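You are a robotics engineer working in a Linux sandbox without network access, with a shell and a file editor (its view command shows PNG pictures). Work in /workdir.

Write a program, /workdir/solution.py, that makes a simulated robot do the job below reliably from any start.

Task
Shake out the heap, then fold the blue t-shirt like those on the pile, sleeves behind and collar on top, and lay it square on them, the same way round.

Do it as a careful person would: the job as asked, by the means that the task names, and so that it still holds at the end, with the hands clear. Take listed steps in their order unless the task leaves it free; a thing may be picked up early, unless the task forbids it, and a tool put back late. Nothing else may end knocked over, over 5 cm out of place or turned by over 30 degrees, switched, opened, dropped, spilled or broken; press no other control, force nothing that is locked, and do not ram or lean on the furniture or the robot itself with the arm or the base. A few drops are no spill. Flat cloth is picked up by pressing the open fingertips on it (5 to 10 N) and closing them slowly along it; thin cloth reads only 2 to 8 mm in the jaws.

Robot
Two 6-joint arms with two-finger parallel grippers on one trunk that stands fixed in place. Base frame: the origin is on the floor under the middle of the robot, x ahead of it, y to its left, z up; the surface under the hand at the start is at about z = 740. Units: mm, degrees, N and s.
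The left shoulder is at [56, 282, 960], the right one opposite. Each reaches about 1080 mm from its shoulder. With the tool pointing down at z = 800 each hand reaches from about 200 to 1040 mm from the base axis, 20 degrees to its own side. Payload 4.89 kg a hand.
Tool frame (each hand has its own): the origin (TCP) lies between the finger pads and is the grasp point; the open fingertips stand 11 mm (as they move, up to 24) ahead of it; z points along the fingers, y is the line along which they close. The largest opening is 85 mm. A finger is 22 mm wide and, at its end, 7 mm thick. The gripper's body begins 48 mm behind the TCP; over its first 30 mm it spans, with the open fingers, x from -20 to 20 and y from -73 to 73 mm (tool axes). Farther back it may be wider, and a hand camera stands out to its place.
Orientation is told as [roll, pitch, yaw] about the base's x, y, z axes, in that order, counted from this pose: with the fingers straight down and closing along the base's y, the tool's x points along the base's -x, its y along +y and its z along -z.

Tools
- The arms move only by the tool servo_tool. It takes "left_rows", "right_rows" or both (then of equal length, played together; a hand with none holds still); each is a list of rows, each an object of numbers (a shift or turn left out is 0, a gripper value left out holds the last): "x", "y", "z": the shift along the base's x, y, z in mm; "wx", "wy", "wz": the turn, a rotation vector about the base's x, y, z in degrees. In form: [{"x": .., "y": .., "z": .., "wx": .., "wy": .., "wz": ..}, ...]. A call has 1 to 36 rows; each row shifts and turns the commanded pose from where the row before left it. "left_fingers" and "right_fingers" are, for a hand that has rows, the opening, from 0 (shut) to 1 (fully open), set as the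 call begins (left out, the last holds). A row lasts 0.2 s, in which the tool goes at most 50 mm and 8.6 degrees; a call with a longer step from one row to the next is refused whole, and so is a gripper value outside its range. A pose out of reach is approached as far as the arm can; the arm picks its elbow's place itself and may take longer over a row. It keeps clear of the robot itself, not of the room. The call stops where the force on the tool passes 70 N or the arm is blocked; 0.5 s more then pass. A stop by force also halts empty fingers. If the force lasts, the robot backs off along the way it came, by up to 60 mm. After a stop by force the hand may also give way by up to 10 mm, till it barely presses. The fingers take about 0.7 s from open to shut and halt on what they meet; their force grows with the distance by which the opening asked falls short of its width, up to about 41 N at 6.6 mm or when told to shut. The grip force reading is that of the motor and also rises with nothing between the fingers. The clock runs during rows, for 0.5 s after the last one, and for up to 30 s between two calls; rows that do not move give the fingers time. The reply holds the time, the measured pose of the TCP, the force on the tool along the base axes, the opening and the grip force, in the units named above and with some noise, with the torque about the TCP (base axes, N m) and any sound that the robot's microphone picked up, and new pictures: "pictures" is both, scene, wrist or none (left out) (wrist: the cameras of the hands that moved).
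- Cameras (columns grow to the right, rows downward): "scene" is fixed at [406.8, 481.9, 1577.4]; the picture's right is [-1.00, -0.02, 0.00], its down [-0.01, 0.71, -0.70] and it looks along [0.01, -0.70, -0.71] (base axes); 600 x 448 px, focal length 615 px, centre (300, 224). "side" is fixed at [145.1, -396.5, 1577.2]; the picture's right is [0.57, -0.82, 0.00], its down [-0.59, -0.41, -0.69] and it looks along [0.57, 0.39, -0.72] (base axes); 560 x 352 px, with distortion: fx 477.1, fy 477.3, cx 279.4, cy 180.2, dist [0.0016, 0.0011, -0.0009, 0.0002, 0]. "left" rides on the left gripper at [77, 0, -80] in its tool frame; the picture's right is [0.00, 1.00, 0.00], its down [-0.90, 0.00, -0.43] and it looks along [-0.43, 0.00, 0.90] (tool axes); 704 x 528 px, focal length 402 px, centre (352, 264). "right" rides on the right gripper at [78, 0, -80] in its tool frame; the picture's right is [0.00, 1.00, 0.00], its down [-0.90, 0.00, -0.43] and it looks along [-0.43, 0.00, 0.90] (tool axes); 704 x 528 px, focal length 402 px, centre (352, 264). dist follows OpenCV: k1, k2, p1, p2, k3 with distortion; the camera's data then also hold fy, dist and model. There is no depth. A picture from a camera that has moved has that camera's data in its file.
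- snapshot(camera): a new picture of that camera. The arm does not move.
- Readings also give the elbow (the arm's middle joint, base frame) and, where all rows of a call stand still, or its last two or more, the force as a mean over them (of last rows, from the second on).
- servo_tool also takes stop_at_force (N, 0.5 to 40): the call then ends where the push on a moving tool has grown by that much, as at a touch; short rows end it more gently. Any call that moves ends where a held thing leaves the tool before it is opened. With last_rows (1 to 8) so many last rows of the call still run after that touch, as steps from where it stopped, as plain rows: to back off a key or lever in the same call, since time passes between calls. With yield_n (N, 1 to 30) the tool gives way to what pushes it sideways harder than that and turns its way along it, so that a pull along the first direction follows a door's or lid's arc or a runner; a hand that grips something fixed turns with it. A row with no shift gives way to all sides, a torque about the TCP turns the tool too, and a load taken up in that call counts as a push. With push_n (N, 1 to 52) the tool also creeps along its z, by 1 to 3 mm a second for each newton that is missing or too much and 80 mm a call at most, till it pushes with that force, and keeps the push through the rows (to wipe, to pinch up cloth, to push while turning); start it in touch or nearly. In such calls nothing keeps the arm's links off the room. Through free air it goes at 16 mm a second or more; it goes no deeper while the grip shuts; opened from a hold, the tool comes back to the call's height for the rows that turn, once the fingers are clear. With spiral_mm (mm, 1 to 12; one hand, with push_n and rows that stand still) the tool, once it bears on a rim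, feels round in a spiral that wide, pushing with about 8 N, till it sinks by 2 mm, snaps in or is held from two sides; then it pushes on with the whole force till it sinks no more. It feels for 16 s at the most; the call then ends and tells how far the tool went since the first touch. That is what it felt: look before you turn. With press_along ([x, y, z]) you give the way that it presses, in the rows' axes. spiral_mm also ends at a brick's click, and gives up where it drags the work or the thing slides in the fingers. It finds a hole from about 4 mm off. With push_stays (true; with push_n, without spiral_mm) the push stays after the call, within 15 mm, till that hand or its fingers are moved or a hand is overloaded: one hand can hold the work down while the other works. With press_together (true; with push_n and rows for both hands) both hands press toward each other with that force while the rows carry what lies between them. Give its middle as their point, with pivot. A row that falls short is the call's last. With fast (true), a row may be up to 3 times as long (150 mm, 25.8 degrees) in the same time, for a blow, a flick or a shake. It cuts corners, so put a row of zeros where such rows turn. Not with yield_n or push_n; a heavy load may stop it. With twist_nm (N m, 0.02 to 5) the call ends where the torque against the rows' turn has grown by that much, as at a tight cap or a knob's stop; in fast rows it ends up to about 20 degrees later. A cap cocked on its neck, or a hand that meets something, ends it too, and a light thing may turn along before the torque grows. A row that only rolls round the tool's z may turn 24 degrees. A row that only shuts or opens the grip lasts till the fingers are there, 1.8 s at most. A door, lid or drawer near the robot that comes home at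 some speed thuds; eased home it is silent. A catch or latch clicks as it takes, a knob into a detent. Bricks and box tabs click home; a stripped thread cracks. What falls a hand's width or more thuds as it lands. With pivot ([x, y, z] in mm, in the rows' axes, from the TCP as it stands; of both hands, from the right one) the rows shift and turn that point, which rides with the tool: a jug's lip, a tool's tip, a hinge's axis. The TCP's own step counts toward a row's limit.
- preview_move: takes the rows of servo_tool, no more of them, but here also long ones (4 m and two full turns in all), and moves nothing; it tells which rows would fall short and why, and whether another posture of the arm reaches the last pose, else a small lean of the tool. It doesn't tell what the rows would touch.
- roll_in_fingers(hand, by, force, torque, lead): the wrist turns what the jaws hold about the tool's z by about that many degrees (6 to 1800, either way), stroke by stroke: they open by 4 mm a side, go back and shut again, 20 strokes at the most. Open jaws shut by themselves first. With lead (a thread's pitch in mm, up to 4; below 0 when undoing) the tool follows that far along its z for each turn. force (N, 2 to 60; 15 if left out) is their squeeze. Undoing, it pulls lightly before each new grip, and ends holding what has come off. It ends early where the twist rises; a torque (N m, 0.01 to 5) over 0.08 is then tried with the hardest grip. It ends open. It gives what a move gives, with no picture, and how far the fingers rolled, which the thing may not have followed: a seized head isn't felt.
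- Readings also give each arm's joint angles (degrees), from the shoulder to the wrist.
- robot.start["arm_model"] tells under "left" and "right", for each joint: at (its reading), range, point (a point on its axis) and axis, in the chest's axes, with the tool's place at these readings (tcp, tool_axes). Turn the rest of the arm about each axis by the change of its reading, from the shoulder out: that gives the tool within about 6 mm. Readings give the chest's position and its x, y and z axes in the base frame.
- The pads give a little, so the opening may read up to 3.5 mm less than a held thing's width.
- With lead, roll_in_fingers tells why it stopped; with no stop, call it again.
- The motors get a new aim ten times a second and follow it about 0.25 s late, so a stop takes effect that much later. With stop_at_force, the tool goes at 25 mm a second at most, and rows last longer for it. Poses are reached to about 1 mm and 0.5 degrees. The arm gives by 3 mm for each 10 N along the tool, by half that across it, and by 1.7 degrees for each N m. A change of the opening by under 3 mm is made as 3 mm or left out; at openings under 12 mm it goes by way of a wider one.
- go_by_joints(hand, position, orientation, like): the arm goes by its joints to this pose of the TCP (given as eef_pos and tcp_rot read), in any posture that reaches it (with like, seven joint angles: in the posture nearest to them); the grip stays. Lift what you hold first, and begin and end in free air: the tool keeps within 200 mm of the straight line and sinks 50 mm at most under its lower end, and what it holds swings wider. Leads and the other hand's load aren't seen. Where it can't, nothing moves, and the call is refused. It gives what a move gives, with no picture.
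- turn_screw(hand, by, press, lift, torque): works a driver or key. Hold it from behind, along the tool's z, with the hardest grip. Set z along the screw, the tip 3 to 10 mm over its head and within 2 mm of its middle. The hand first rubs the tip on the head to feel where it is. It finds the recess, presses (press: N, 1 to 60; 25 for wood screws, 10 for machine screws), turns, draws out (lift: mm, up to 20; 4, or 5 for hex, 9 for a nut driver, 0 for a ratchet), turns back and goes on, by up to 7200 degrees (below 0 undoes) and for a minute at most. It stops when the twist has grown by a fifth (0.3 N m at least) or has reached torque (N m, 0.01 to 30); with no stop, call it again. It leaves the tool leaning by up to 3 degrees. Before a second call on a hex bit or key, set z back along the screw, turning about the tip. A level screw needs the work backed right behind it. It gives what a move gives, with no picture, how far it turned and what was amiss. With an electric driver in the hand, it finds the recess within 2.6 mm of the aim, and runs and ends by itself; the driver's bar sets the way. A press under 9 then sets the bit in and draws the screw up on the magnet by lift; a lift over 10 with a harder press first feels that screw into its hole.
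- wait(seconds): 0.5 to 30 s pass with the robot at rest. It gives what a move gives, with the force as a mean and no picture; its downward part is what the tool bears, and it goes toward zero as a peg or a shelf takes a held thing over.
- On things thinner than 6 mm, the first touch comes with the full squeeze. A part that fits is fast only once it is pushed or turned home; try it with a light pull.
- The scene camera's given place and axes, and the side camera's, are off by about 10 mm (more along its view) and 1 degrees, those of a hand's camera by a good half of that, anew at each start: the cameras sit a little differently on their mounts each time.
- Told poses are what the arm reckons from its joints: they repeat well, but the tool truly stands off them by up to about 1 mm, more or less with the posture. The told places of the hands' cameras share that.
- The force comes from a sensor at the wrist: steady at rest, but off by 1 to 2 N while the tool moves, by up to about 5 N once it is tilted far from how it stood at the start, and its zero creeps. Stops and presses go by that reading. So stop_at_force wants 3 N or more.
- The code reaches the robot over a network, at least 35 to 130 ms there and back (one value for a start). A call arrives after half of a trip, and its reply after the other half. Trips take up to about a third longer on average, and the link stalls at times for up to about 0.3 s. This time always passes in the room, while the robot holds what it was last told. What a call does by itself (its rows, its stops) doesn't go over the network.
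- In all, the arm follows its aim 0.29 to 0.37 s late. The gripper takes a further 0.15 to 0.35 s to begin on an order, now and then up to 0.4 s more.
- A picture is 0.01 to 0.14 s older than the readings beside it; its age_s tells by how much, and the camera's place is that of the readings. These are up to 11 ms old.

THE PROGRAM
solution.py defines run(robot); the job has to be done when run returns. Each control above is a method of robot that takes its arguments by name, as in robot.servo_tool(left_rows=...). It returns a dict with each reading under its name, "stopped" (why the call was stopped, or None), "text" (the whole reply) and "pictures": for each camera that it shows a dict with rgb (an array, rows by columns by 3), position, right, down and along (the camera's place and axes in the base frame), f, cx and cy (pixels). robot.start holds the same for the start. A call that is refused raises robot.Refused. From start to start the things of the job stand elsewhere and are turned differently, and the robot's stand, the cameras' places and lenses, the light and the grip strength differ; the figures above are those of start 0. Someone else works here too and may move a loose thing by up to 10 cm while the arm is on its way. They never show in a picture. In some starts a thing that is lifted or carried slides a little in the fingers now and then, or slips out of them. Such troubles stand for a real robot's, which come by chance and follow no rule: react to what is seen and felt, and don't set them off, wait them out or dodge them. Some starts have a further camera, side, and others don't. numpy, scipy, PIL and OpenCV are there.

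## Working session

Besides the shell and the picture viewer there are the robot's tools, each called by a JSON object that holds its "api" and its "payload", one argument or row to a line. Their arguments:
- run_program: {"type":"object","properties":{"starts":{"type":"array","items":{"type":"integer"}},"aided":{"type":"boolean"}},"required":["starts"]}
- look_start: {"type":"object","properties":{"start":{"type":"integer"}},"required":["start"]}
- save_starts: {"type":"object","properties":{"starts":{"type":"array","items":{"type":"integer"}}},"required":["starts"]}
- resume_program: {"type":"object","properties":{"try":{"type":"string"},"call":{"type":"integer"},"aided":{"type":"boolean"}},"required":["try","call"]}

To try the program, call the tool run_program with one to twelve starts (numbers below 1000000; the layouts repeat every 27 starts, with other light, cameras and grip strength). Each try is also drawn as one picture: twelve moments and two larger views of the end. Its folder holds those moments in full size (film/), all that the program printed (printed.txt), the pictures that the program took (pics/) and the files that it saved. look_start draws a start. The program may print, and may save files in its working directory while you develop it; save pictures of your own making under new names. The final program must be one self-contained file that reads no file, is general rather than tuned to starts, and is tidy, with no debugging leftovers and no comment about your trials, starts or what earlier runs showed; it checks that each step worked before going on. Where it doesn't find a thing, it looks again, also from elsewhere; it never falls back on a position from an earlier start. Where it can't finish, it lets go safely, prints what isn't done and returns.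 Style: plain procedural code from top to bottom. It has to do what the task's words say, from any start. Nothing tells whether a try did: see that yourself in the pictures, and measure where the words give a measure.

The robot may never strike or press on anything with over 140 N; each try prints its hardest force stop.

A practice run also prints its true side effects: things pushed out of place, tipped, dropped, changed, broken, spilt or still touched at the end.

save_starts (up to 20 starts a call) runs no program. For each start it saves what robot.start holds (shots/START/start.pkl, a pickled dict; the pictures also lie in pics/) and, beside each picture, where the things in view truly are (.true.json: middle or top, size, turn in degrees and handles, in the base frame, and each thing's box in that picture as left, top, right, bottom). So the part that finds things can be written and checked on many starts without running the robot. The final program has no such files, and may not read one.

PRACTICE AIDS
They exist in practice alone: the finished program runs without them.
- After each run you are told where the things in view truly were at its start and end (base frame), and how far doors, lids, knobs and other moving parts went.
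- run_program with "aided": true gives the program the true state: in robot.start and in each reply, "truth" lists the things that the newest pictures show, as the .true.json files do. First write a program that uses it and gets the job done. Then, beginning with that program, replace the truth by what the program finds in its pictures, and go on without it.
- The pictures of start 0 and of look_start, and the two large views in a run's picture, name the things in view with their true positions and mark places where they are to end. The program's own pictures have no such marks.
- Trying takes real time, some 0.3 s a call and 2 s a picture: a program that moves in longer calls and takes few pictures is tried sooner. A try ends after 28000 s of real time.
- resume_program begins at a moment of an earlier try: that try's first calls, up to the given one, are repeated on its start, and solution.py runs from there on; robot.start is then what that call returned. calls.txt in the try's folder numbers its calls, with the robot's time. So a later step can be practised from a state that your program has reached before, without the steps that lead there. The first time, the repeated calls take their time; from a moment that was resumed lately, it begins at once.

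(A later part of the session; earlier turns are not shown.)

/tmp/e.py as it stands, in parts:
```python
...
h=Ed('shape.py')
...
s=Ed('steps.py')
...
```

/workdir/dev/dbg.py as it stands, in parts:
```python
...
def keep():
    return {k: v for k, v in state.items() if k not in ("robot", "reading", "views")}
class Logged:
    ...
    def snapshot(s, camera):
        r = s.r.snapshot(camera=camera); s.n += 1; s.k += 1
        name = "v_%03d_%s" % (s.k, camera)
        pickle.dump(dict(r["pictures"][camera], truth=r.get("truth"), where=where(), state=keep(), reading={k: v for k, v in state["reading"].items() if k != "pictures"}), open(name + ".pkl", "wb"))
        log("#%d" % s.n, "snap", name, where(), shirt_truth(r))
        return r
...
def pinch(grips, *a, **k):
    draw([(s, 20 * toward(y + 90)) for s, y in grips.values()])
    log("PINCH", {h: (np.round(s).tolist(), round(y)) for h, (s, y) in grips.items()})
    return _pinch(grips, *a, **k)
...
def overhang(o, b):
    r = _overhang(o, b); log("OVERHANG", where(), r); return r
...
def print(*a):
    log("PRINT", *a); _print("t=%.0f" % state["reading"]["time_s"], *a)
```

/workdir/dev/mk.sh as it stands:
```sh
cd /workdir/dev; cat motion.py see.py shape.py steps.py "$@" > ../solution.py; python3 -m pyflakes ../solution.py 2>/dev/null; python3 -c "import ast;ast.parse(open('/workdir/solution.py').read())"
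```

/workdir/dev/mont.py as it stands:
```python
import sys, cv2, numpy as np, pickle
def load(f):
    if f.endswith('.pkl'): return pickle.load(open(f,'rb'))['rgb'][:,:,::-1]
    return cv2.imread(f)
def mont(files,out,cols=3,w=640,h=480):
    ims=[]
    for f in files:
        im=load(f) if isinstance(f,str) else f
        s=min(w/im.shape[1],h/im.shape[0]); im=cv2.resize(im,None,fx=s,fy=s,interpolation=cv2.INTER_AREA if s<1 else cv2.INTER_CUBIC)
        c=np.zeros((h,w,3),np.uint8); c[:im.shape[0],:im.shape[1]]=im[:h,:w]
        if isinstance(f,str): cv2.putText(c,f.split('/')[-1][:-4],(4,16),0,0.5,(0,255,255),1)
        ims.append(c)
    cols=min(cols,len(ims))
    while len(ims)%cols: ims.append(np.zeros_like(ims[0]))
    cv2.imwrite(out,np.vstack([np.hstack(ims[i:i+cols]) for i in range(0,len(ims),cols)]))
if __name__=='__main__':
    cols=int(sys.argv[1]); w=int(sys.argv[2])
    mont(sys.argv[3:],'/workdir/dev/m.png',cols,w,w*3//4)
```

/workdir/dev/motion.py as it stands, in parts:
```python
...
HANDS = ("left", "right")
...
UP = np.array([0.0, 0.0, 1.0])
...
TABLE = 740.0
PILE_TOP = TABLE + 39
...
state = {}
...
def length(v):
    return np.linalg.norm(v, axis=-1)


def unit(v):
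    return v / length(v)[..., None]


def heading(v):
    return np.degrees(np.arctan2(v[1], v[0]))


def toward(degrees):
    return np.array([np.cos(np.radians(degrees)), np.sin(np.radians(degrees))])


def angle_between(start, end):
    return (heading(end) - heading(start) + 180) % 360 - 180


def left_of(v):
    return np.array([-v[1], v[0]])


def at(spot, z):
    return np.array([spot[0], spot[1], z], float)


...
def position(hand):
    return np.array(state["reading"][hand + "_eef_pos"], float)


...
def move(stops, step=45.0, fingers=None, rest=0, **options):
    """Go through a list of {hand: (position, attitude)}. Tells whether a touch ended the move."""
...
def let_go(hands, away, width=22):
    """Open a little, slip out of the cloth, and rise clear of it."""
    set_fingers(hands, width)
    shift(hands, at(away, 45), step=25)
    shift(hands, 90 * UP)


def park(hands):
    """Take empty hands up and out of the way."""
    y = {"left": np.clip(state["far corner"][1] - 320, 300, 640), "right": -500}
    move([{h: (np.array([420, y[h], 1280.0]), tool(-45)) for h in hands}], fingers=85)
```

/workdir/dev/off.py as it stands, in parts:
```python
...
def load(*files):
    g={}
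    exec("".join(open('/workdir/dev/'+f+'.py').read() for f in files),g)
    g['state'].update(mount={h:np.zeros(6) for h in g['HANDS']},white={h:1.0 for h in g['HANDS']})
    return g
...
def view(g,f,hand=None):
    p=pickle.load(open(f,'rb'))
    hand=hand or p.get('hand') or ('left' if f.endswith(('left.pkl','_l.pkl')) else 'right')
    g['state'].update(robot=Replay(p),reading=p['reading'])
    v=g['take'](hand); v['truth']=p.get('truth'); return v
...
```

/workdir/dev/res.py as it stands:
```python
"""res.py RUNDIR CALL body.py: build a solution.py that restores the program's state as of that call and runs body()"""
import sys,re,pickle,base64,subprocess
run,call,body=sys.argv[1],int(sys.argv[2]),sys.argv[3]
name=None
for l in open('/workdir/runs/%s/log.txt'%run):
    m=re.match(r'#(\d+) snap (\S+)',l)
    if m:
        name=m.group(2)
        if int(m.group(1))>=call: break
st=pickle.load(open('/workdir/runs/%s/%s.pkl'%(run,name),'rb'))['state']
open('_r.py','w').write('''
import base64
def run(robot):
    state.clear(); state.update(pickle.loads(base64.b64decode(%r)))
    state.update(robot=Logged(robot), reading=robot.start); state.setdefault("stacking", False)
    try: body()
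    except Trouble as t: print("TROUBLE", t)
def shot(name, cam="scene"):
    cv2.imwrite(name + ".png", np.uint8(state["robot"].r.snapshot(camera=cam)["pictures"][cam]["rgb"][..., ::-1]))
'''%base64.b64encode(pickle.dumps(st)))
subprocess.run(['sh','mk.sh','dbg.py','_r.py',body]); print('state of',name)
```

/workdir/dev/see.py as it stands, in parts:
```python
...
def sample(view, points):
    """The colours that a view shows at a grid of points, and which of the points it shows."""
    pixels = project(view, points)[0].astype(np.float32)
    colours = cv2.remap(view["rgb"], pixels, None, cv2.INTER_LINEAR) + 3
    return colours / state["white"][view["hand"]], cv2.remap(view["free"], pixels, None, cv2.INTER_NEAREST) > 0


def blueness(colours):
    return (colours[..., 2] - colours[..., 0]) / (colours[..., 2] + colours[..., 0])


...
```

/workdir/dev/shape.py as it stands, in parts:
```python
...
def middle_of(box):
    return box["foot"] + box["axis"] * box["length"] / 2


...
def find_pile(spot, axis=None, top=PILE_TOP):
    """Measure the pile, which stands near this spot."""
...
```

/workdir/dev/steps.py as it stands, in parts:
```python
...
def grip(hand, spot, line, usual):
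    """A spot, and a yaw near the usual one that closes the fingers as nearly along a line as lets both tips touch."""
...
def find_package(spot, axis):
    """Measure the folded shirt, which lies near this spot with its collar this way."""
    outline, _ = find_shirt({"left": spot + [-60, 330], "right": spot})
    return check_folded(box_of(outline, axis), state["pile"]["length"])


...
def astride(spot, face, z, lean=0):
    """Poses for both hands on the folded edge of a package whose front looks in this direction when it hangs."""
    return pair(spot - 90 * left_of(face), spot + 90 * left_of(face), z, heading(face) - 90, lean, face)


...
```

View /workdir/dev/m.png

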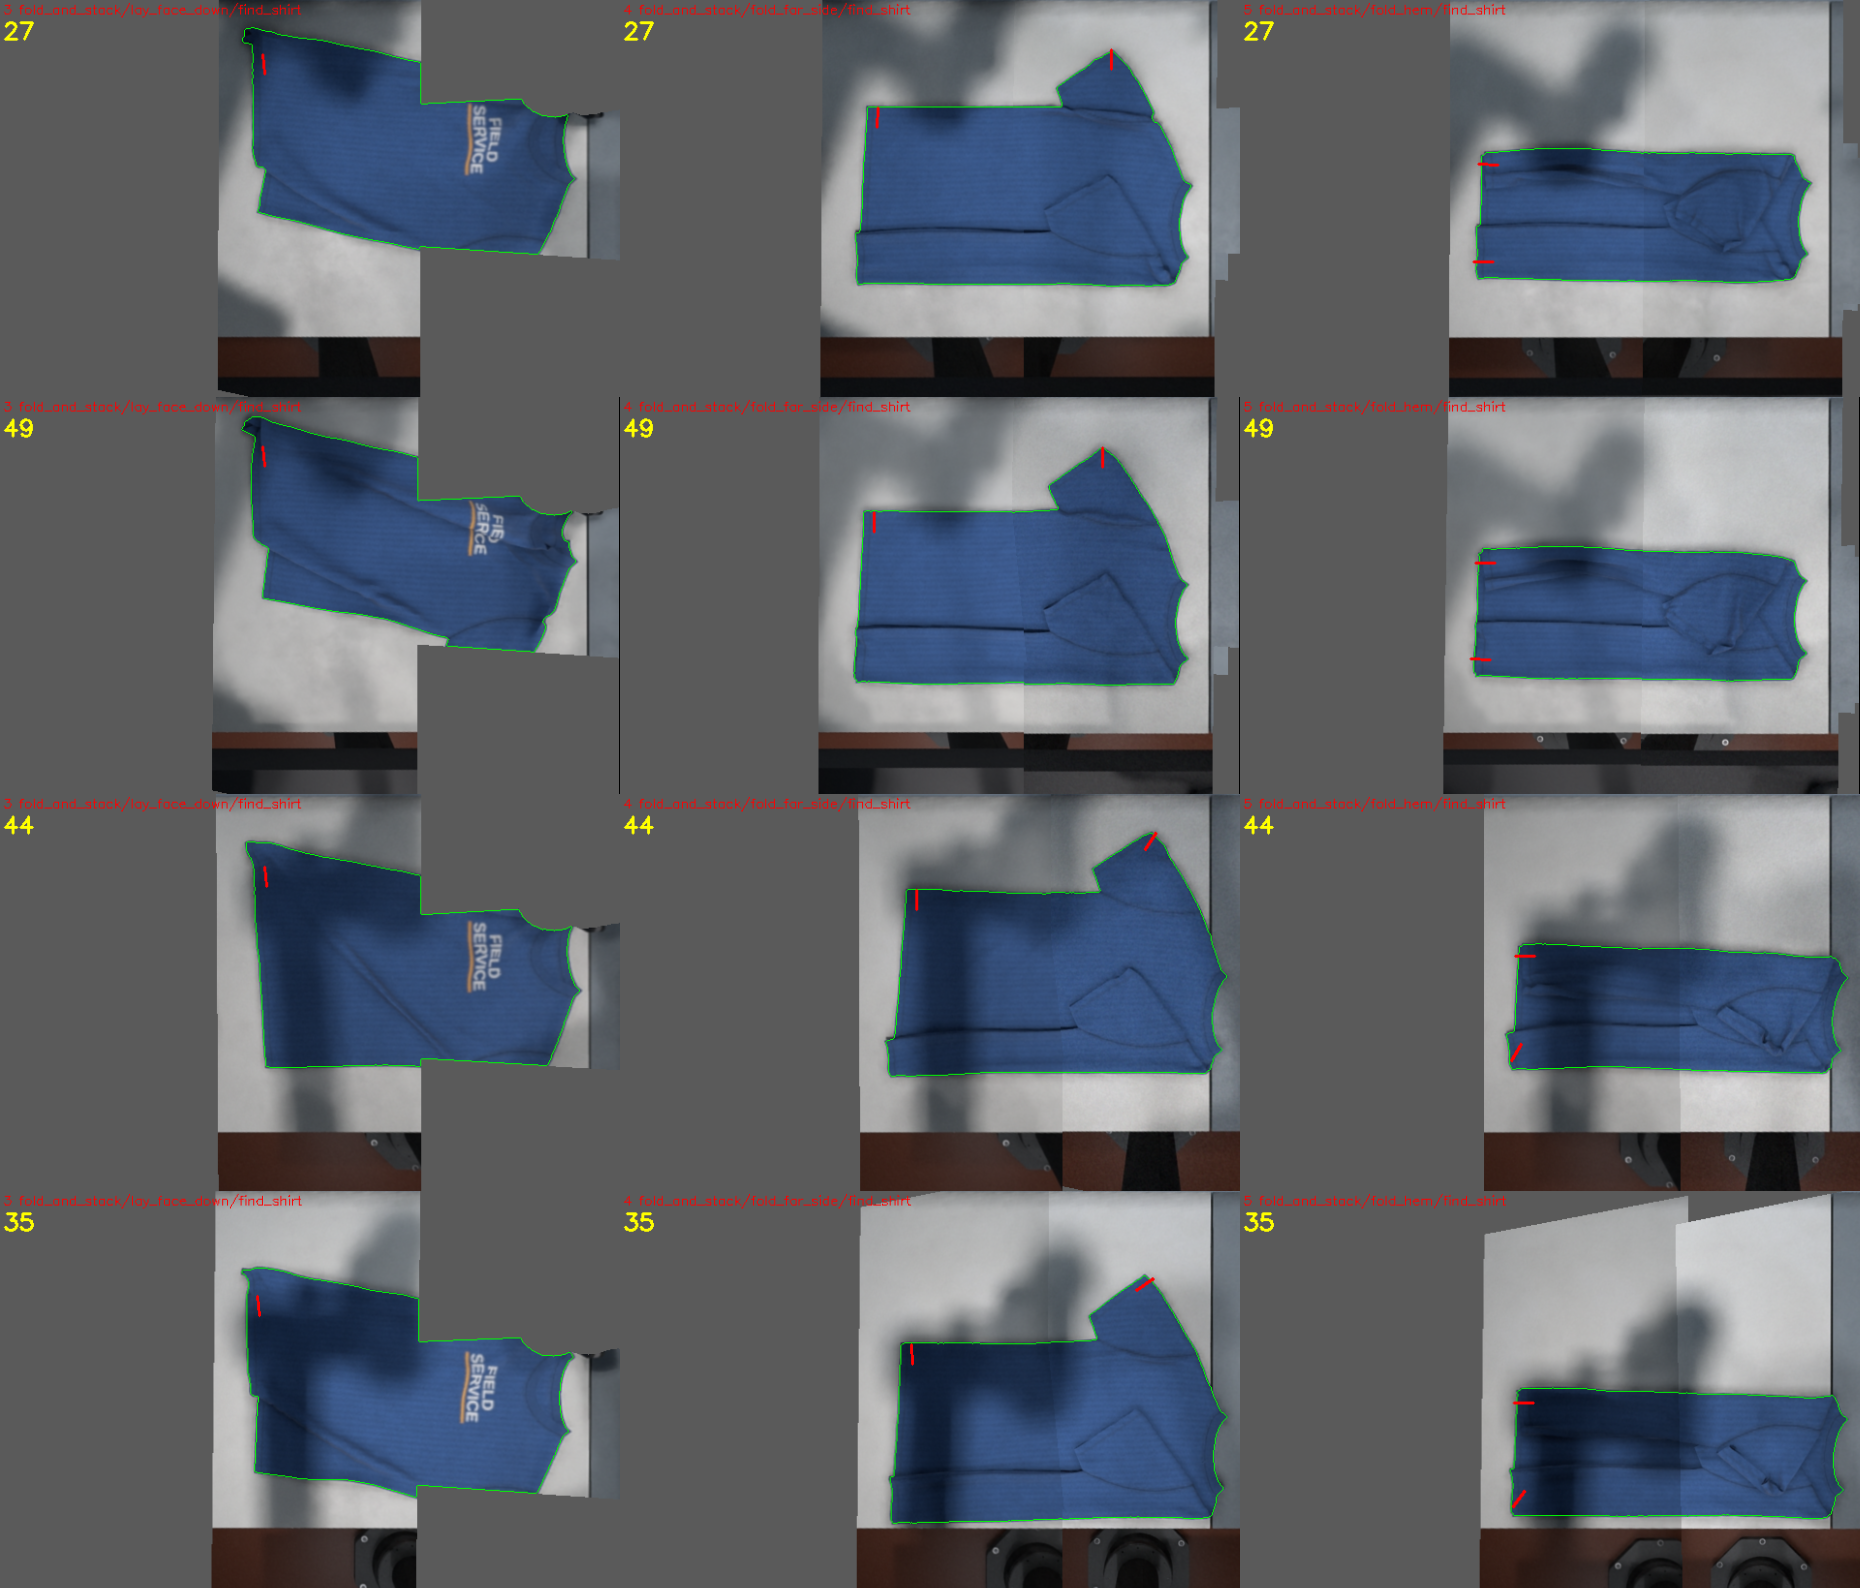

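```bash
cd /workdir/dev; python3 - <<'EOF'
import pickle,glob
for r in ('036_start49','036_start27','036_start44','036_start35','035_start1','035_start22','035_start4','035_start18'):
    F=sorted(glob.glob('../runs/%s/v_*.pkl'%r)); P=[pickle.load(open(f,'rb')) for f in F]; W=[p['where'] for p in P]
    n=max(i for i,w in enumerate(W) if 'lay_package' in w)
    for k in (n-2,n+1):
        for t in P[k]['truth']:
            if 'own_corners' in t: print(r,k,t if r=='036_start49' else {q:t[q] for q in t if q in('size','yaw','top_z','lies_open')})
            elif r=='036_start49' and 'shirt' in t['name']: print('    ',t)
EOF
grep -n "^#1[12][0-9] \|^#13[0-9] " ../runs/036_start49/log.txt | cut -c1-110 | sed -n 10,30p; ls ../runs/036_start49/pics | head -5
```

```text
036_start49 36 {'name': 'blue t-shirt', 'centre': [446.0, -169.0, 752.0], 'corners': [[311.0, -331.0, 750.0], [558.0, -340.0, 749.0], [581.0, -21.0, 767.0], [325.0, -23.0, 766.0]], 'top_z': 787.0, 'own_corners': [[416.0, -330.0, 745.0], [516.0, -325.0, 749.0], [380.0, -209.0, 756.0], [524.0, -217.0, 749.0]], 'lies_open': 0.26, 'neck': [440.0, -343.0, 742.0]}
036_start49 39 {'name': 'blue t-shirt', 'centre': [611.0, 202.0, 792.0], 'corners': [[452.0, 325.0, 795.0], [457.0, 61.0, 800.0], [787.0, 78.0, 787.0], [770.0, 345.0, 771.0]], 'top_z': 818.0, 'own_corners': [[744.0, 271.0, 784.0], [726.0, 102.0, 787.0], [696.0, 202.0, 795.0], [718.0, 186.0, 794.0]], 'lies_open': 0.3, 'neck': [794.0, 216.0, 781.0]}
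036_start27 36 {'top_z': 787.0, 'lies_open': 0.27}
036_start27 39 {'top_z': 823.0, 'lies_open': 0.29}
036_start44 36 {'top_z': 794.0, 'lies_open': 0.24}
036_start44 39 {'top_z': 824.0, 'lies_open': 0.27}
036_start35 36 {'top_z': 789.0, 'lies_open': 0.24}
036_start35 39 {'top_z': 826.0, 'lies_open': 0.28}
035_start1 36 {'top_z': 792.0, 'lies_open': 0.27}
035_start1 39 {'top_z': 821.0, 'lies_open': 0.29}
035_start22 36 {'top_z': 789.0, 'lies_open': 0.27}
035_start22 39 {'top_z': 822.0, 'lies_open': 0.29}
035_start4 36 {'top_z': 784.0, 'lies_open': 0.27}
035_start4 39 {'top_z': 826.0, 'lies_open': 0.29}
035_start18 36 {'top_z': 795.0, 'lies_open': 0.25}
035_start18 39 {'top_z': 822.0, 'lies_open': 0.28}
306:#119 fold_and_stack/stack/draw_pile/shift t=236.5 real=1106 
309:#120 fold_and_stack/stack/draw_pile/find_pile/look t=239.1 real=1108 
312:#121 snap v_035_left fold_and_stack/stack/draw_pile/find_pile/look [([[416.0, -330.0, 745.0], [516.0, -325
315:#122 stack/lay_package/find_package/find_shirt/look t=241.8 real=1110 
318:#123 snap v_036_left fold_and_stack/stack/lay_package/find_package/find_shirt/look [([[416.0, -330.0, 745.
319:#124 snap v_037_right fold_and_stack/stack/lay_package/find_package/find_shirt/look [([[416.0, -330.0, 745
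324:#125 fold_and_stack/stack/lay_package/pinch/pinch t=246.0 real=1114 
327:#126 snap v_038_left fold_and_stack/stack/lay_package/pinch/pinch/check_unmoved [([[416.0, -330.0, 745.0],
328:#127 snap v_039_right fold_and_stack/stack/lay_package/pinch/pinch/check_unmoved [([[416.0, -330.0, 745.0]
329:#128 fold_and_stack/stack/lay_package/pinch/pinch t=247.4 real=1117 
332:#129 fold_and_stack/stack/lay_package/pinch/pinch/touch_down/shift t=249.7 real=1130 STOP stopped in row 2
335:#130 fold_and_stack/stack/lay_package/pinch/pinch/touch_down/shift t=251.9 real=1147 STOP stopped in row 2
338:#131 fold_and_stack/stack/lay_package/pinch/pinch/set_fingers t=254.4 real=1179 
341:#132 fold_and_stack/stack/lay_package/pinch/pinch/shift t=255.8 real=1198 
344:#133 fold_and_stack/stack/lay_package t=263.4 real=1282 
347:#134 fold_and_stack/stack/lay_package t=268.7 real=1351 
350:#135 fold_and_stack/stack/lay_package/let_go/set_fingers t=270.6 real=1370 
353:#136 fold_and_stack/stack/lay_package/let_go/shift t=271.9 real=1379 
356:#137 fold_and_stack/stack/lay_package/let_go/shift t=273.0 real=1380 
359:#138 fold_and_stack/stack/lay_package/park t=277.3 real=1383 
362:#139 fold_and_stack/stack/find_pile/look t=280.6 real=1385 
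000_left.json
000_left.png
000_right.json
000_right.png
000_scene.json
```

```bash
cd /workdir/dev; cat > b2.py <<'EOF'
def note(name, cams=("scene", "left", "right")):
    ims = []
    for c in cams:
        r = state["robot"].r.snapshot(camera=c); ims.append(cv2.resize(np.uint8(r["pictures"][c]["rgb"][..., ::-1]), (600, 448)))
        if c != "scene": pickle.dump(dict(r["pictures"][c], truth=r.get("truth"), where=name, state=keep(), reading={k: v for k, v in state["reading"].items() if k != "pictures"}), open("w_%s_%s.pkl" % (name, c), "wb"))
        for t in r.get("truth") or []:
            if "own_corners" in t: T = t
    cv2.imwrite(name + ".png", np.hstack(ims))
    try:
        o = np.array(T["own_corners"]); print(name, "hem %.0f" % length(o[0] - o[1]), "own", o.tolist(), "neck", T["neck"], "hands", position("left"), position("right"))
    except NameError: print(name, "no truth")
def body():
    package = find_package(np.array([445.0, -190.0]), -Y)
    front, edge = -package["axis"], package["foot"] + 8 * package["axis"]
    pinch({h: grip(h, p[:2], front, heading(front) - 90) for h, (p, _) in astride(edge, front, 0).items()},
          width=56, push=12, top=TABLE + 20, least=2.6)
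    foot, axis = state["pile"]["foot"], state["pile"]["axis"]
    note("h0")
    stops = [astride(edge - back * front, front, TABLE + z) for back, z in ((5, 75), (100, 245), (210, 430))]
    move(stops[:2], step=35); note("h1"); move(stops[2:], step=35, rest=3); note("h2"); stops = []
    for share in (1 / 3, 2 / 3, 1):
        spot = (1 - share) * (edge - 210 * front) + share * (foot + 250 * axis)
        face = toward(heading(front) + share * angle_between(front, axis))
        stops.append(astride(spot, face, PILE_TOP + 400, 30 * share))
    move(stops, step=35, rest=3); note("h3")
    stops = ((327, 390, 45), (327, 340, 45), (200, 210, 42), (67, 78, 40), (7, 36, 40))
    stops = [astride(foot + ahead * axis, axis, PILE_TOP + z, lean) for ahead, z, lean in stops]
    move(stops[:3], step=30); note("h4"); move(stops[3:], step=30); note("h5")
    let_go(HANDS, -50 * axis); park(HANDS)
    pile = state["pile"]
    print(overhang(find_pile(middle_of(pile), pile["axis"], PILE_TOP + 12)["outline"], pile)); note("h6")
EOF
python3 res.py 036_start49 123 b2.py
```

```text
state of v_036_left
```

{"api": "resume_program", "payload": {
  "try": "036_start49",
  "call": 121,
  "aided": true
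}}

```text
start 49: the program ran to its end; ended at 286 s after 43 calls; force stops 0; side effects: tee pile was pushed out of place; picture: runs/039_start49/film.png
truly, at the start (base frame, mm): blue t-shirt middle [511.0, -23.0, 784.0], its own corners (two of the hem, then the upper outer ends) [[418.0, -5.0, 744.0], [527.0, -8.0, 742.0], [399.0, -125.0, 752.0], [462.0, 54.0, 741.0]], the middle of its top edge [609.0, -84.0, 744.0], 12% lying open
truly, at the end (base frame, mm): blue t-shirt middle [611.0, 198.0, 795.0], its own corners (two of the hem, then the upper outer ends) [[745.0, 266.0, 788.0], [712.0, 104.0, 794.0], [697.0, 196.0, 791.0], [711.0, 172.0, 794.0]], the middle of its top edge [790.0, 212.0, 781.0], 28% lying open
t=255 h0 hem 100 own [[420.0, -313.0, 746.0], [520.0, -306.0, 750.0], [382.0, -191.0, 757.0], [528.0, -199.0, 749.0]] neck [445.0, -328.0, 742.0] hands [365.1 -16.  775.1] [544.  -25.9 774.2]
t=258 h1 hem 95 own [[418.0, -274.0, 745.0], [513.0, -268.0, 749.0], [378.0, -174.0, 784.0], [521.0, -171.0, 767.0]] neck [439.0, -290.0, 742.0] hands [ 358.3 -116.1  982.8] [ 537.6 -126.3  983.8]
t=261 h2 hem 170 own [[366.0, -258.0, 843.0], [535.0, -252.0, 861.0], [414.0, -220.0, 913.0], [499.0, -230.0, 918.0]] neck [429.0, -220.0, 810.0] hands [ 352.5 -226.6 1170.5] [ 532.1 -235.6 1169.8]
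t=266 h3 hem 172 own [[685.0, 267.0, 850.0], [702.0, 97.0, 871.0], [723.0, 209.0, 920.0], [726.0, 153.0, 916.0]] neck [735.0, 205.0, 826.0] hands [ 693.5  280.6 1178.7] [ 693.6  101.2 1179.3]
t=270 h4 hem 164 own [[760.0, 260.0, 787.0], [740.0, 97.0, 781.0], [733.0, 193.0, 782.0], [752.0, 169.0, 780.0]] neck [813.0, 206.0, 749.0] hands [643.2 281.2 989.8] [644.3 101.1 989.3]
t=273 h5 hem 166 own [[745.0, 266.0, 788.0], [711.0, 104.0, 795.0], [697.0, 196.0, 792.0], [710.0, 172.0, 796.0]] neck [790.0, 212.0, 781.0] hands [452.1 281.5 816.3] [452.3 101.  815.5]
t=285 23.844488973024852
t=285 h6 hem 165 own [[745.0, 266.0, 788.0], [712.0, 104.0, 794.0], [697.0, 196.0, 791.0], [711.0, 172.0, 794.0]] neck [790.0, 212.0, 781.0] hands [ 619.7  132.2 1246.4] [ 419.  -500.2 1279.6]
```

```bash
cd /workdir/dev; python3 -c "
from mont import mont; import cv2,glob
r=sorted(glob.glob('/workdir/runs/*_start49'))[-1]; print(r)
mont([cv2.imread(f) for f in sorted(glob.glob(r+'/h[1-5].png'))],'m.png',1,1500,374)"
```

```text
/workdir/runs/039_start49
```

View /workdir/dev/m.png

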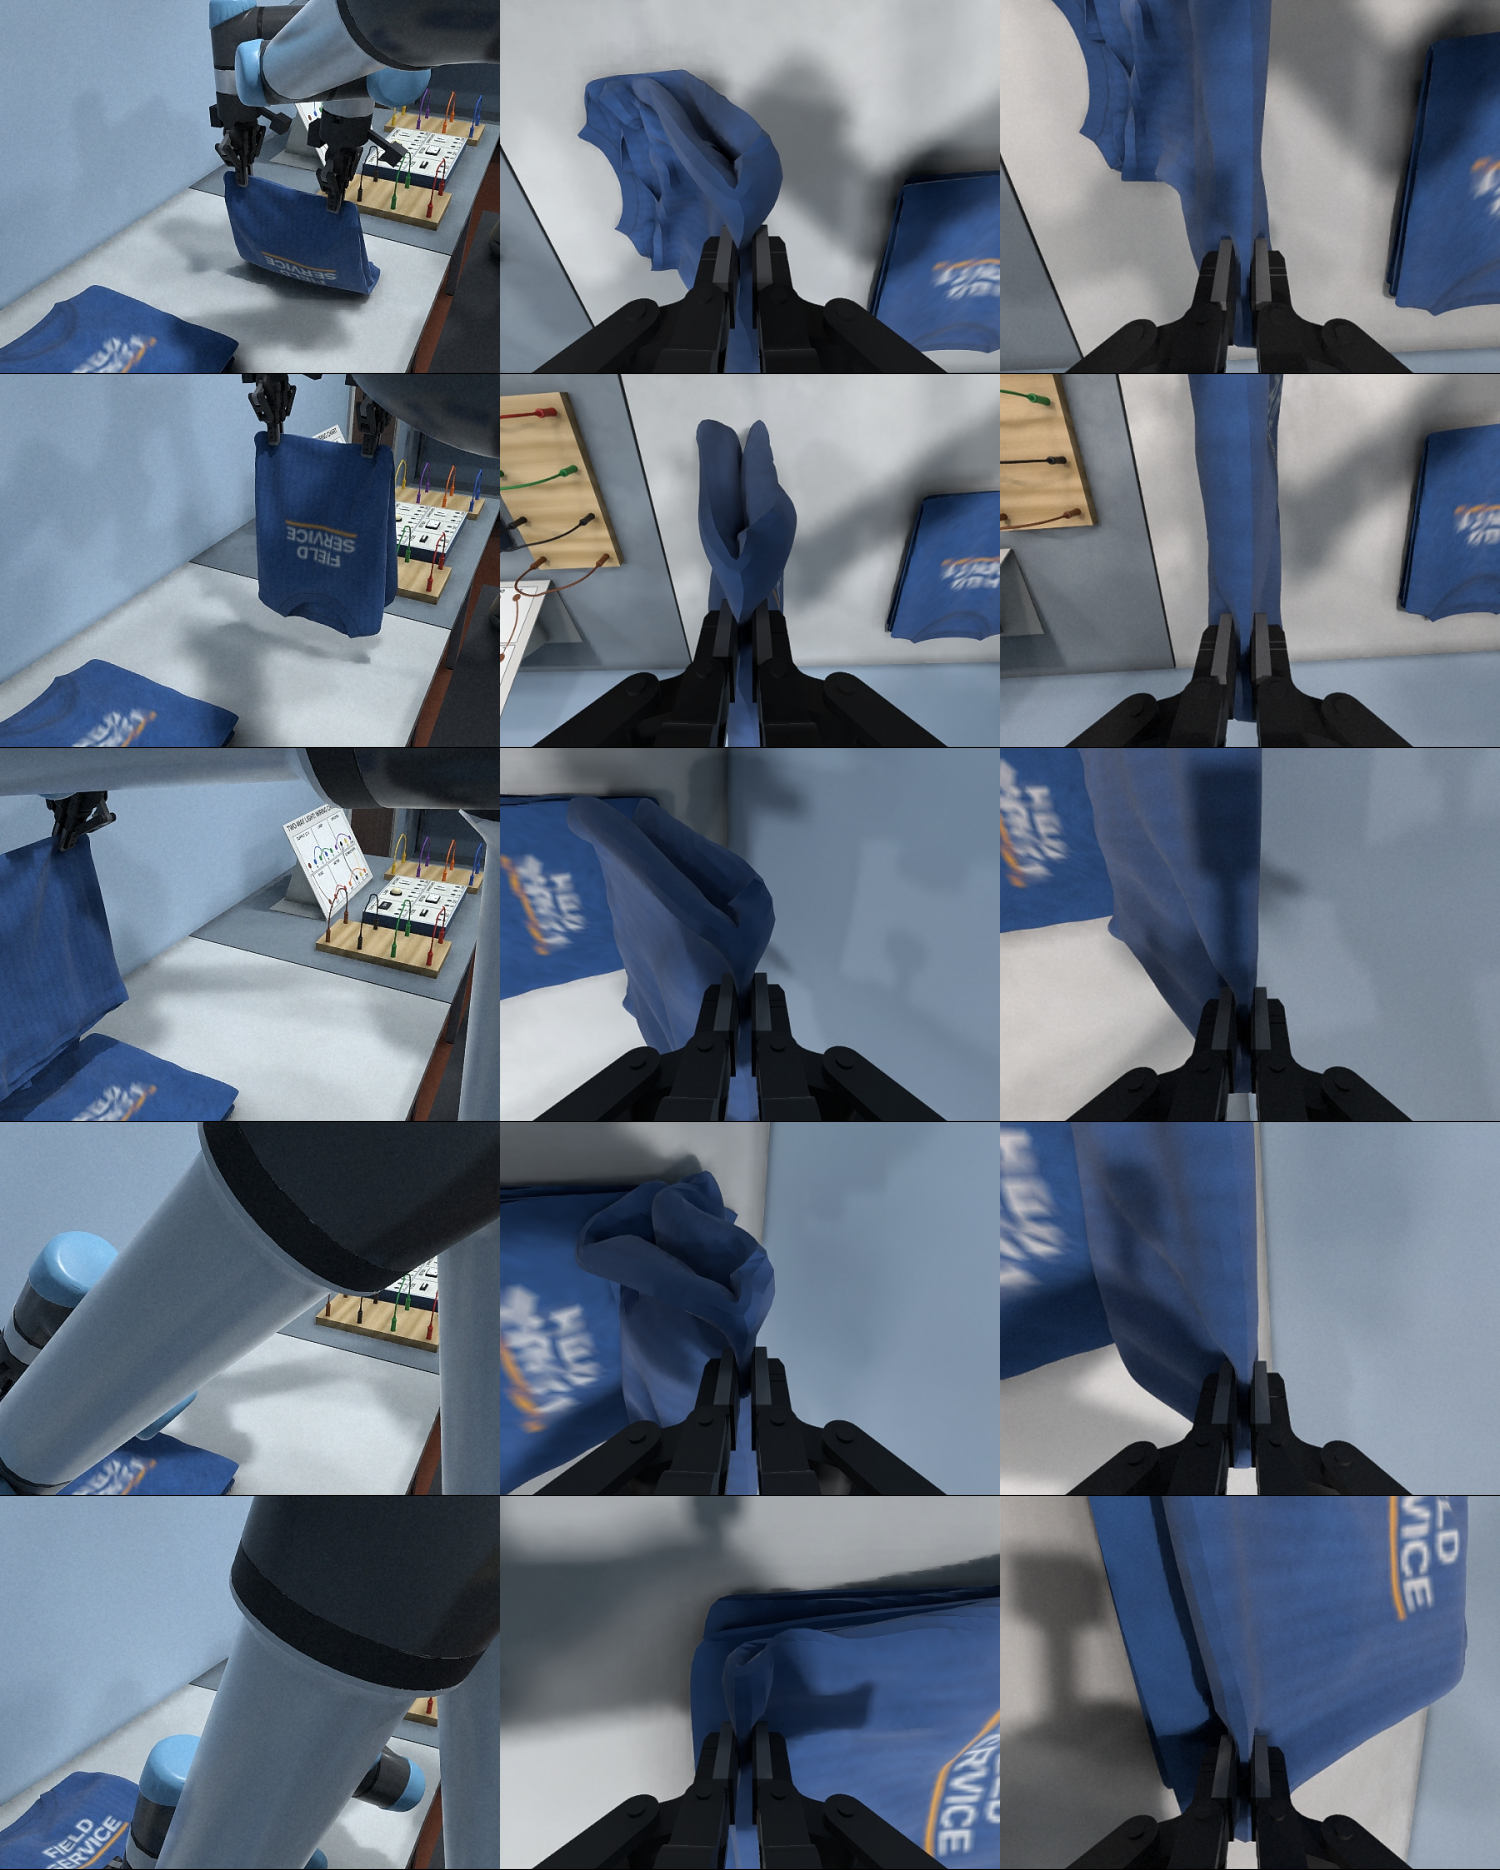

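```bash
cd /workdir/dev; python3 - <<'EOF'
from off import *
g=load('motion','see','shape'); st=g['state']; globals().update({k:v for k,v in g.items() if not k.startswith('__')})
print(pickle.load(open('/workdir/shots/0/start.pkl','rb'))['arm_model']['right'])
for n in ('h2','h3'):
    f='/workdir/runs/039_start49/w_%s_left.pkl'%n; st.update(pickle.load(open(f,'rb'))['state']); v=view(g,f)
    mid=(position('left')+position('right'))/2; side=unit(position('left')-position('right')); side[2]=0
    S=np.arange(60,230,1.0); T=np.arange(-70,70,2.0)
    for d in (280,320):
        P=mid-d*UP+S[:,None,None]*side+T[:,None]*at(left_of(side),0)
        c,seen=sample(v,P); m=seen&(blueness(c)>0.25)
        print(n,d,S[m.sum(1)>2].max(),S[seen.any(1)].max())
EOF
```

```text
{'at': [-0.62, 12.96, 0.0, 91.66, 104.64, 90.0, -0.63], 'range': [[-170.0, 170.0], [-95.0, 112.0], [0.0, 0.0], [2.0, 164.0], [-66.0, 273.0], [-170.0, 170.0], [-175.0, 175.0]], 'point': [[60.0, -420.0, 0.0], [61.5, -282.0, 0.0], [61.5, -282.0, 0.0], [155.4, -414.0, 414.2], [534.7, -418.1, 315.2], [536.0, -291.1, 315.2], [636.1, -292.2, 215.2]], 'axis': [[0.0, 0.0, 1.0], [0.0108, 0.9999, 0.0], [0.0, 0.0, 0.0], [0.0108, 0.9999, 0.0], [-0.0108, -0.9999, 0.0], [-0.9999, 0.0108, -0.0003], [0.0003, -0.0001, -1.0]], 'slides': [False, False, False, False, False, False, False], 'tcp': [636.1, -292.2, 73.2], 'tool_axes': [[-1.0, -0.0002, -0.0003], [-0.0002, 1.0, -0.0001], [0.0003, -0.0001, -1.0]]}
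h2 280 118.0 189.0
h2 320 112.0 190.0
h3 280 151.0 193.0
h3 320 148.0 195.0
```

```bash
cd /workdir/dev; ls; wc -l motion.py see.py shape.py steps.py dbg.py; cat mk.sh; cat motion.py
```

```text
_r.py
arm.py
b1.py
b2.py
base.py
col.py
dbg.py
dry.py
ed.py
fake.py
fin.py
fin2.py
gp.py
lay.py
lg.py
m.png
m2.png
m3.png
meas.py
mk.sh
mont.py
motion.py
off.py
old
om.py
ortho.py
ov_left0.png
ov_left1.png
ov_right0.png
ov_right1.png
ov_scene0.png
ov_scene1.png
ov_side0.png
ov_side1.png
overview.py
prof.py
res.py
see.py
shape.py
sp.py
steps.py
t1.py
t2.py
t3.py
t4.py
t5.py
t6.py
t7.py
tops.py
x1.py
  231 motion.py
  193 see.py
  145 shape.py
  451 steps.py
   86 dbg.py
 1106 total
cd /workdir/dev; cat motion.py see.py shape.py steps.py "$@" > ../solution.py; python3 -m pyflakes ../solution.py 2>/dev/null; python3 -c "import ast;ast.parse(open('/workdir/solution.py').read())"
"""Shake out a t-shirt, fold it like those on the pile and lay it square on them.

The shirt is hung from a sleeve, shaken and caught at its lowest corner, laid out, and taken up along
the line of its first fold. Laid face down, it gets its other side and its hem folded in. The package
is then hung from its folded edge and laid face up on the pile. Where both hands cannot reach the
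pile, the pile is drawn nearer first and pushed back to its place afterwards.
"""
import cv2
import numpy as np
from scipy import ndimage
from scipy.optimize import least_squares
from scipy.spatial.transform import Rotation

HANDS = ("left", "right")
SHOULDER = {"left": np.array([60.0, 420.0]), "right": np.array([60.0, -420.0])}
X, Y = np.eye(2)
UP = np.array([0.0, 0.0, 1.0])
DOWN = np.diag([-1.0, 1.0, -1.0])
MIRROR = np.diag([1.0, -1.0, 1.0])
CAMERA_AT = np.array([77.0, 0.0, -80.0])
STILL = {"x": 0.0}
TABLE = 740.0
PILE_TOP = TABLE + 39
CELL = 2.0
ATTEMPTS = 8
GRID = np.arange(0, 1400, CELL), np.arange(-900, 1400, CELL)

state = {}


class Trouble(Exception):
    """A step did not come out as planned."""


class Missed(Trouble):
    """A grasp failed and left the cloth as it was, so the step can be tried again."""


# ---------------------------------------------------------------- geometry

def length(v):
    return np.linalg.norm(v, axis=-1)


def unit(v):
    return v / length(v)[..., None]


def heading(v):
    return np.degrees(np.arctan2(v[1], v[0]))


def toward(degrees):
    return np.array([np.cos(np.radians(degrees)), np.sin(np.radians(degrees))])


def angle_between(start, end):
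    return (heading(end) - heading(start) + 180) % 360 - 180


def left_of(v):
    return np.array([-v[1], v[0]])


def at(spot, z):
    return np.array([spot[0], spot[1], z], float)


def turn(axis, degrees):
    return Rotation.from_rotvec(np.asarray(axis, float) * degrees, degrees=True).as_matrix()


def tool(yaw, lean=0.0, way=X):
    """Fingers down with this yaw, then leaned so that they point along a level direction."""
    return turn(at(-left_of(way), 0), lean) @ turn(UP, yaw) @ DOWN


def position(hand):
    return np.array(state["reading"][hand + "_eef_pos"], float)


def attitude(hand):
    return Rotation.from_euler("xyz", state["reading"][hand + "_tcp_rot"], degrees=True).as_matrix() @ DOWN


def opening(hand):
    return state["reading"][hand + "_gripper_width"]


# ---------------------------------------------------------------- arms

def posture(hand, p, R):
    """For a tool pose: the distance from shoulder to wrist, the arm's links as line segments, and the wrist's roll."""
    flip = MIRROR if hand == "right" else np.eye(3)
    p, R = flip @ p, flip @ R @ flip
    along, shoulder = R[:, 2], at(SHOULDER["left"], 960)
    wrist = p - 242 * along
    w = wrist - shoulder
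    out = np.sqrt(max(w[0] ** 2 + w[1] ** 2 - 134 ** 2, 1.0))
    swing = np.arctan2(w[1], w[0]) + np.arctan2(134, out)
    ahead, side = np.array([[np.cos(swing), np.sin(swing), 0], [-np.sin(swing), np.cos(swing), 0]])
    link = unit((along @ ahead) * UP - along[2] * ahead)
    out, up = out - 100 * (link @ ahead), w[2] - 100 * link[2]
    span = np.hypot(out, up)
    bend = np.arccos(np.clip((span ** 2 - 425 ** 2 - 392 ** 2) / (2 * 425 * 392), -1, 1))
    lift = np.arctan2(out, up) - np.arctan2(392 * np.sin(bend), 425 + 392 * np.cos(bend))
    knuckle = wrist - 100 * link
    forearm = knuckle + 127 * side
    elbow = shoulder + 425 * (np.sin(lift) * ahead + np.cos(lift) * UP) - 7 * side
    lens = p + R @ CAMERA_AT
    links = np.array([[p - 60 * along, wrist - 15 * along], [wrist, knuckle - 15 * link],
                      [knuckle, forearm + 15 * side], [forearm, elbow], [elbow, elbow - 130 * side],
                      [elbow - 130 * side, shoulder - 138 * side], [lens, lens]])
    return span, links @ flip, np.degrees(np.arccos(np.clip(-link @ R[:, 0], -1, 1)))


def gaps(one, other):
    """Distances between the links of two arms."""
    share = np.linspace(0, 1, 12)[:, None, None]
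    points = (one[:, 0] * (1 - share) + one[:, 1] * share)[:, :, None] - other[:, 0]
    way = other[:, 1] - other[:, 0]
    foot = np.clip((points * way).sum(-1) / ((way * way).sum(-1) + 1e-9), 0, 1)
    return length(points - foot[..., None] * way).min(0).ravel()


def overreach(span, links, roll):
    """By how many mm an arm is too stretched, too folded, too near the table and the walls, or too twisted."""
    ends = links.reshape(-1, 3)
    return np.maximum([span - 798, 228 - span, TABLE + 45 - ends[:, 2].min(),
                       *(ends[:, :2].max(0) + 75 - state["far corner"]), 2 * (roll - 162)], 0)


def strain(poses):
    """By how many mm {hand: pose} breaks the limits of reach and room; a hand left out stands still."""
    arms = {h: posture(h, *(poses[h] if h in poses else (position(h), attitude(h)))) for h in HANDS}
    return np.concatenate([overreach(*arms[h]) for h in poses] +
                          [np.maximum(114 - gaps(arms["left"][1], arms["right"][1]), 0)])


def ease(poses, guess=None):
    """Lean the tools as little as will bring the poses within reach and clear of each other."""
    def leaned(leans):
        return {h: (p, turn(at(lean, 0), 1) @ R) for (h, (p, R)), lean in zip(poses.items(), leans.reshape(-1, 2))}

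    leans = np.zeros(2 * len(poses))
    if strain(poses).any():
        leans = least_squares(lambda v: np.concatenate([0.25 * v, strain(leaned(v))]),
                              leans if guess is None else guess, x_scale=10.0, ftol=1e-3, max_nfev=20).x
    return leaned(leans), leans


def difference(a, b):
    return b[0] - a[0], Rotation.from_matrix(b[1] @ a[1].T).as_rotvec(degrees=True)


def pieces(a, b, step, angle):
    """In how many steps of this size the hands get from poses a to poses b."""
    return max(1, *(int(np.ceil(max(length(np.array(difference(a[h], b[h]))) / [step, angle]))) for h in b))


def servo(**arguments):
    try:
        state["reading"] = state["robot"].servo_tool(**arguments)
    except state["robot"].Refused as refusal:
        raise Trouble(f"a move was refused: {refusal}")
    return state["reading"]["stopped"]


def move(stops, step=45.0, fingers=None, rest=0, **options):
    """Go through a list of {hand: (position, attitude)}. Tells whether a touch ended the move."""
    wanted = last = {h: (position(h), attitude(h)) for h in stops[0]}
    rows, leans = {h: [] for h in last}, None
    for goal in stops:
        way = {h: difference(wanted[h], goal[h]) for h in goal}
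        for share in np.linspace(0, 1, pieces(wanted, goal, 130, 30) + 1)[1:]:
            poses, leans = ease({h: (p + share * way[h][0], turn(way[h][1], share) @ R)
                                 for h, (p, R) in wanted.items()}, leans)
            count = pieces(last, poses, step, 8)
            for h in poses:
                row = np.concatenate(difference(last[h], poses[h])) / count
                rows[h] += [dict(zip(("x", "y", "z", "wx", "wy", "wz"), row.tolist()))] * count
            last = poses
        wanted = goal
    for h in rows:
        rows[h] += [STILL] * rest
        if fingers is not None:
            options[h + "_fingers"] = fingers / 85
    for first in range(0, max(map(len, rows.values())), 36):
        part = {h: rows[h][first:first + 36] for h in rows}
        ends = {h: position(h) + [sum(row.get(k, 0) for row in part[h]) for k in "xyz"] for h in rows}
        stopped = servo(**{h + "_rows": part[h] for h in rows}, **options)
        if stopped and "changed by as much" in stopped:
            return True
        if stopped or max(length(position(h) - ends[h]) for h in rows) > 45:
            raise Trouble(stopped or "a hand fell short of its goal")
    return False


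def shift(hands, offset, **options):
    return move([{h: (position(h) + offset, attitude(h)) for h in hands}], **options)


def set_fingers(hands, width, **options):
    servo(**{h + "_rows": [STILL] * 2 for h in hands}, **{h + "_fingers": width / 85 for h in hands}, **options)


def touch_down(hand, force=4):
    if not shift([hand], (TABLE - position(hand)[2]) * UP, stop_at_force=force):
        raise Trouble("the fingers found no surface")


def shake(hands, depth, times):
    rows = [{"z": -depth}, STILL, {"z": depth}, STILL] * times
    stopped = servo(**{h + "_rows": rows for h in hands}, fast=True)
    if stopped:
        raise Trouble(stopped)


def let_go(hands, away, width=22):
    """Open a little, slip out of the cloth, and rise clear of it."""
    set_fingers(hands, width)
    shift(hands, at(away, 45), step=25)
    shift(hands, 90 * UP)


def park(hands):
    """Take empty hands up and out of the way."""
    y = {"left": np.clip(state["far corner"][1] - 320, 300, 640), "right": -500}
    move([{h: (np.array([420, y[h], 1280.0]), tool(-45)) for h in hands}], fingers=85)
```

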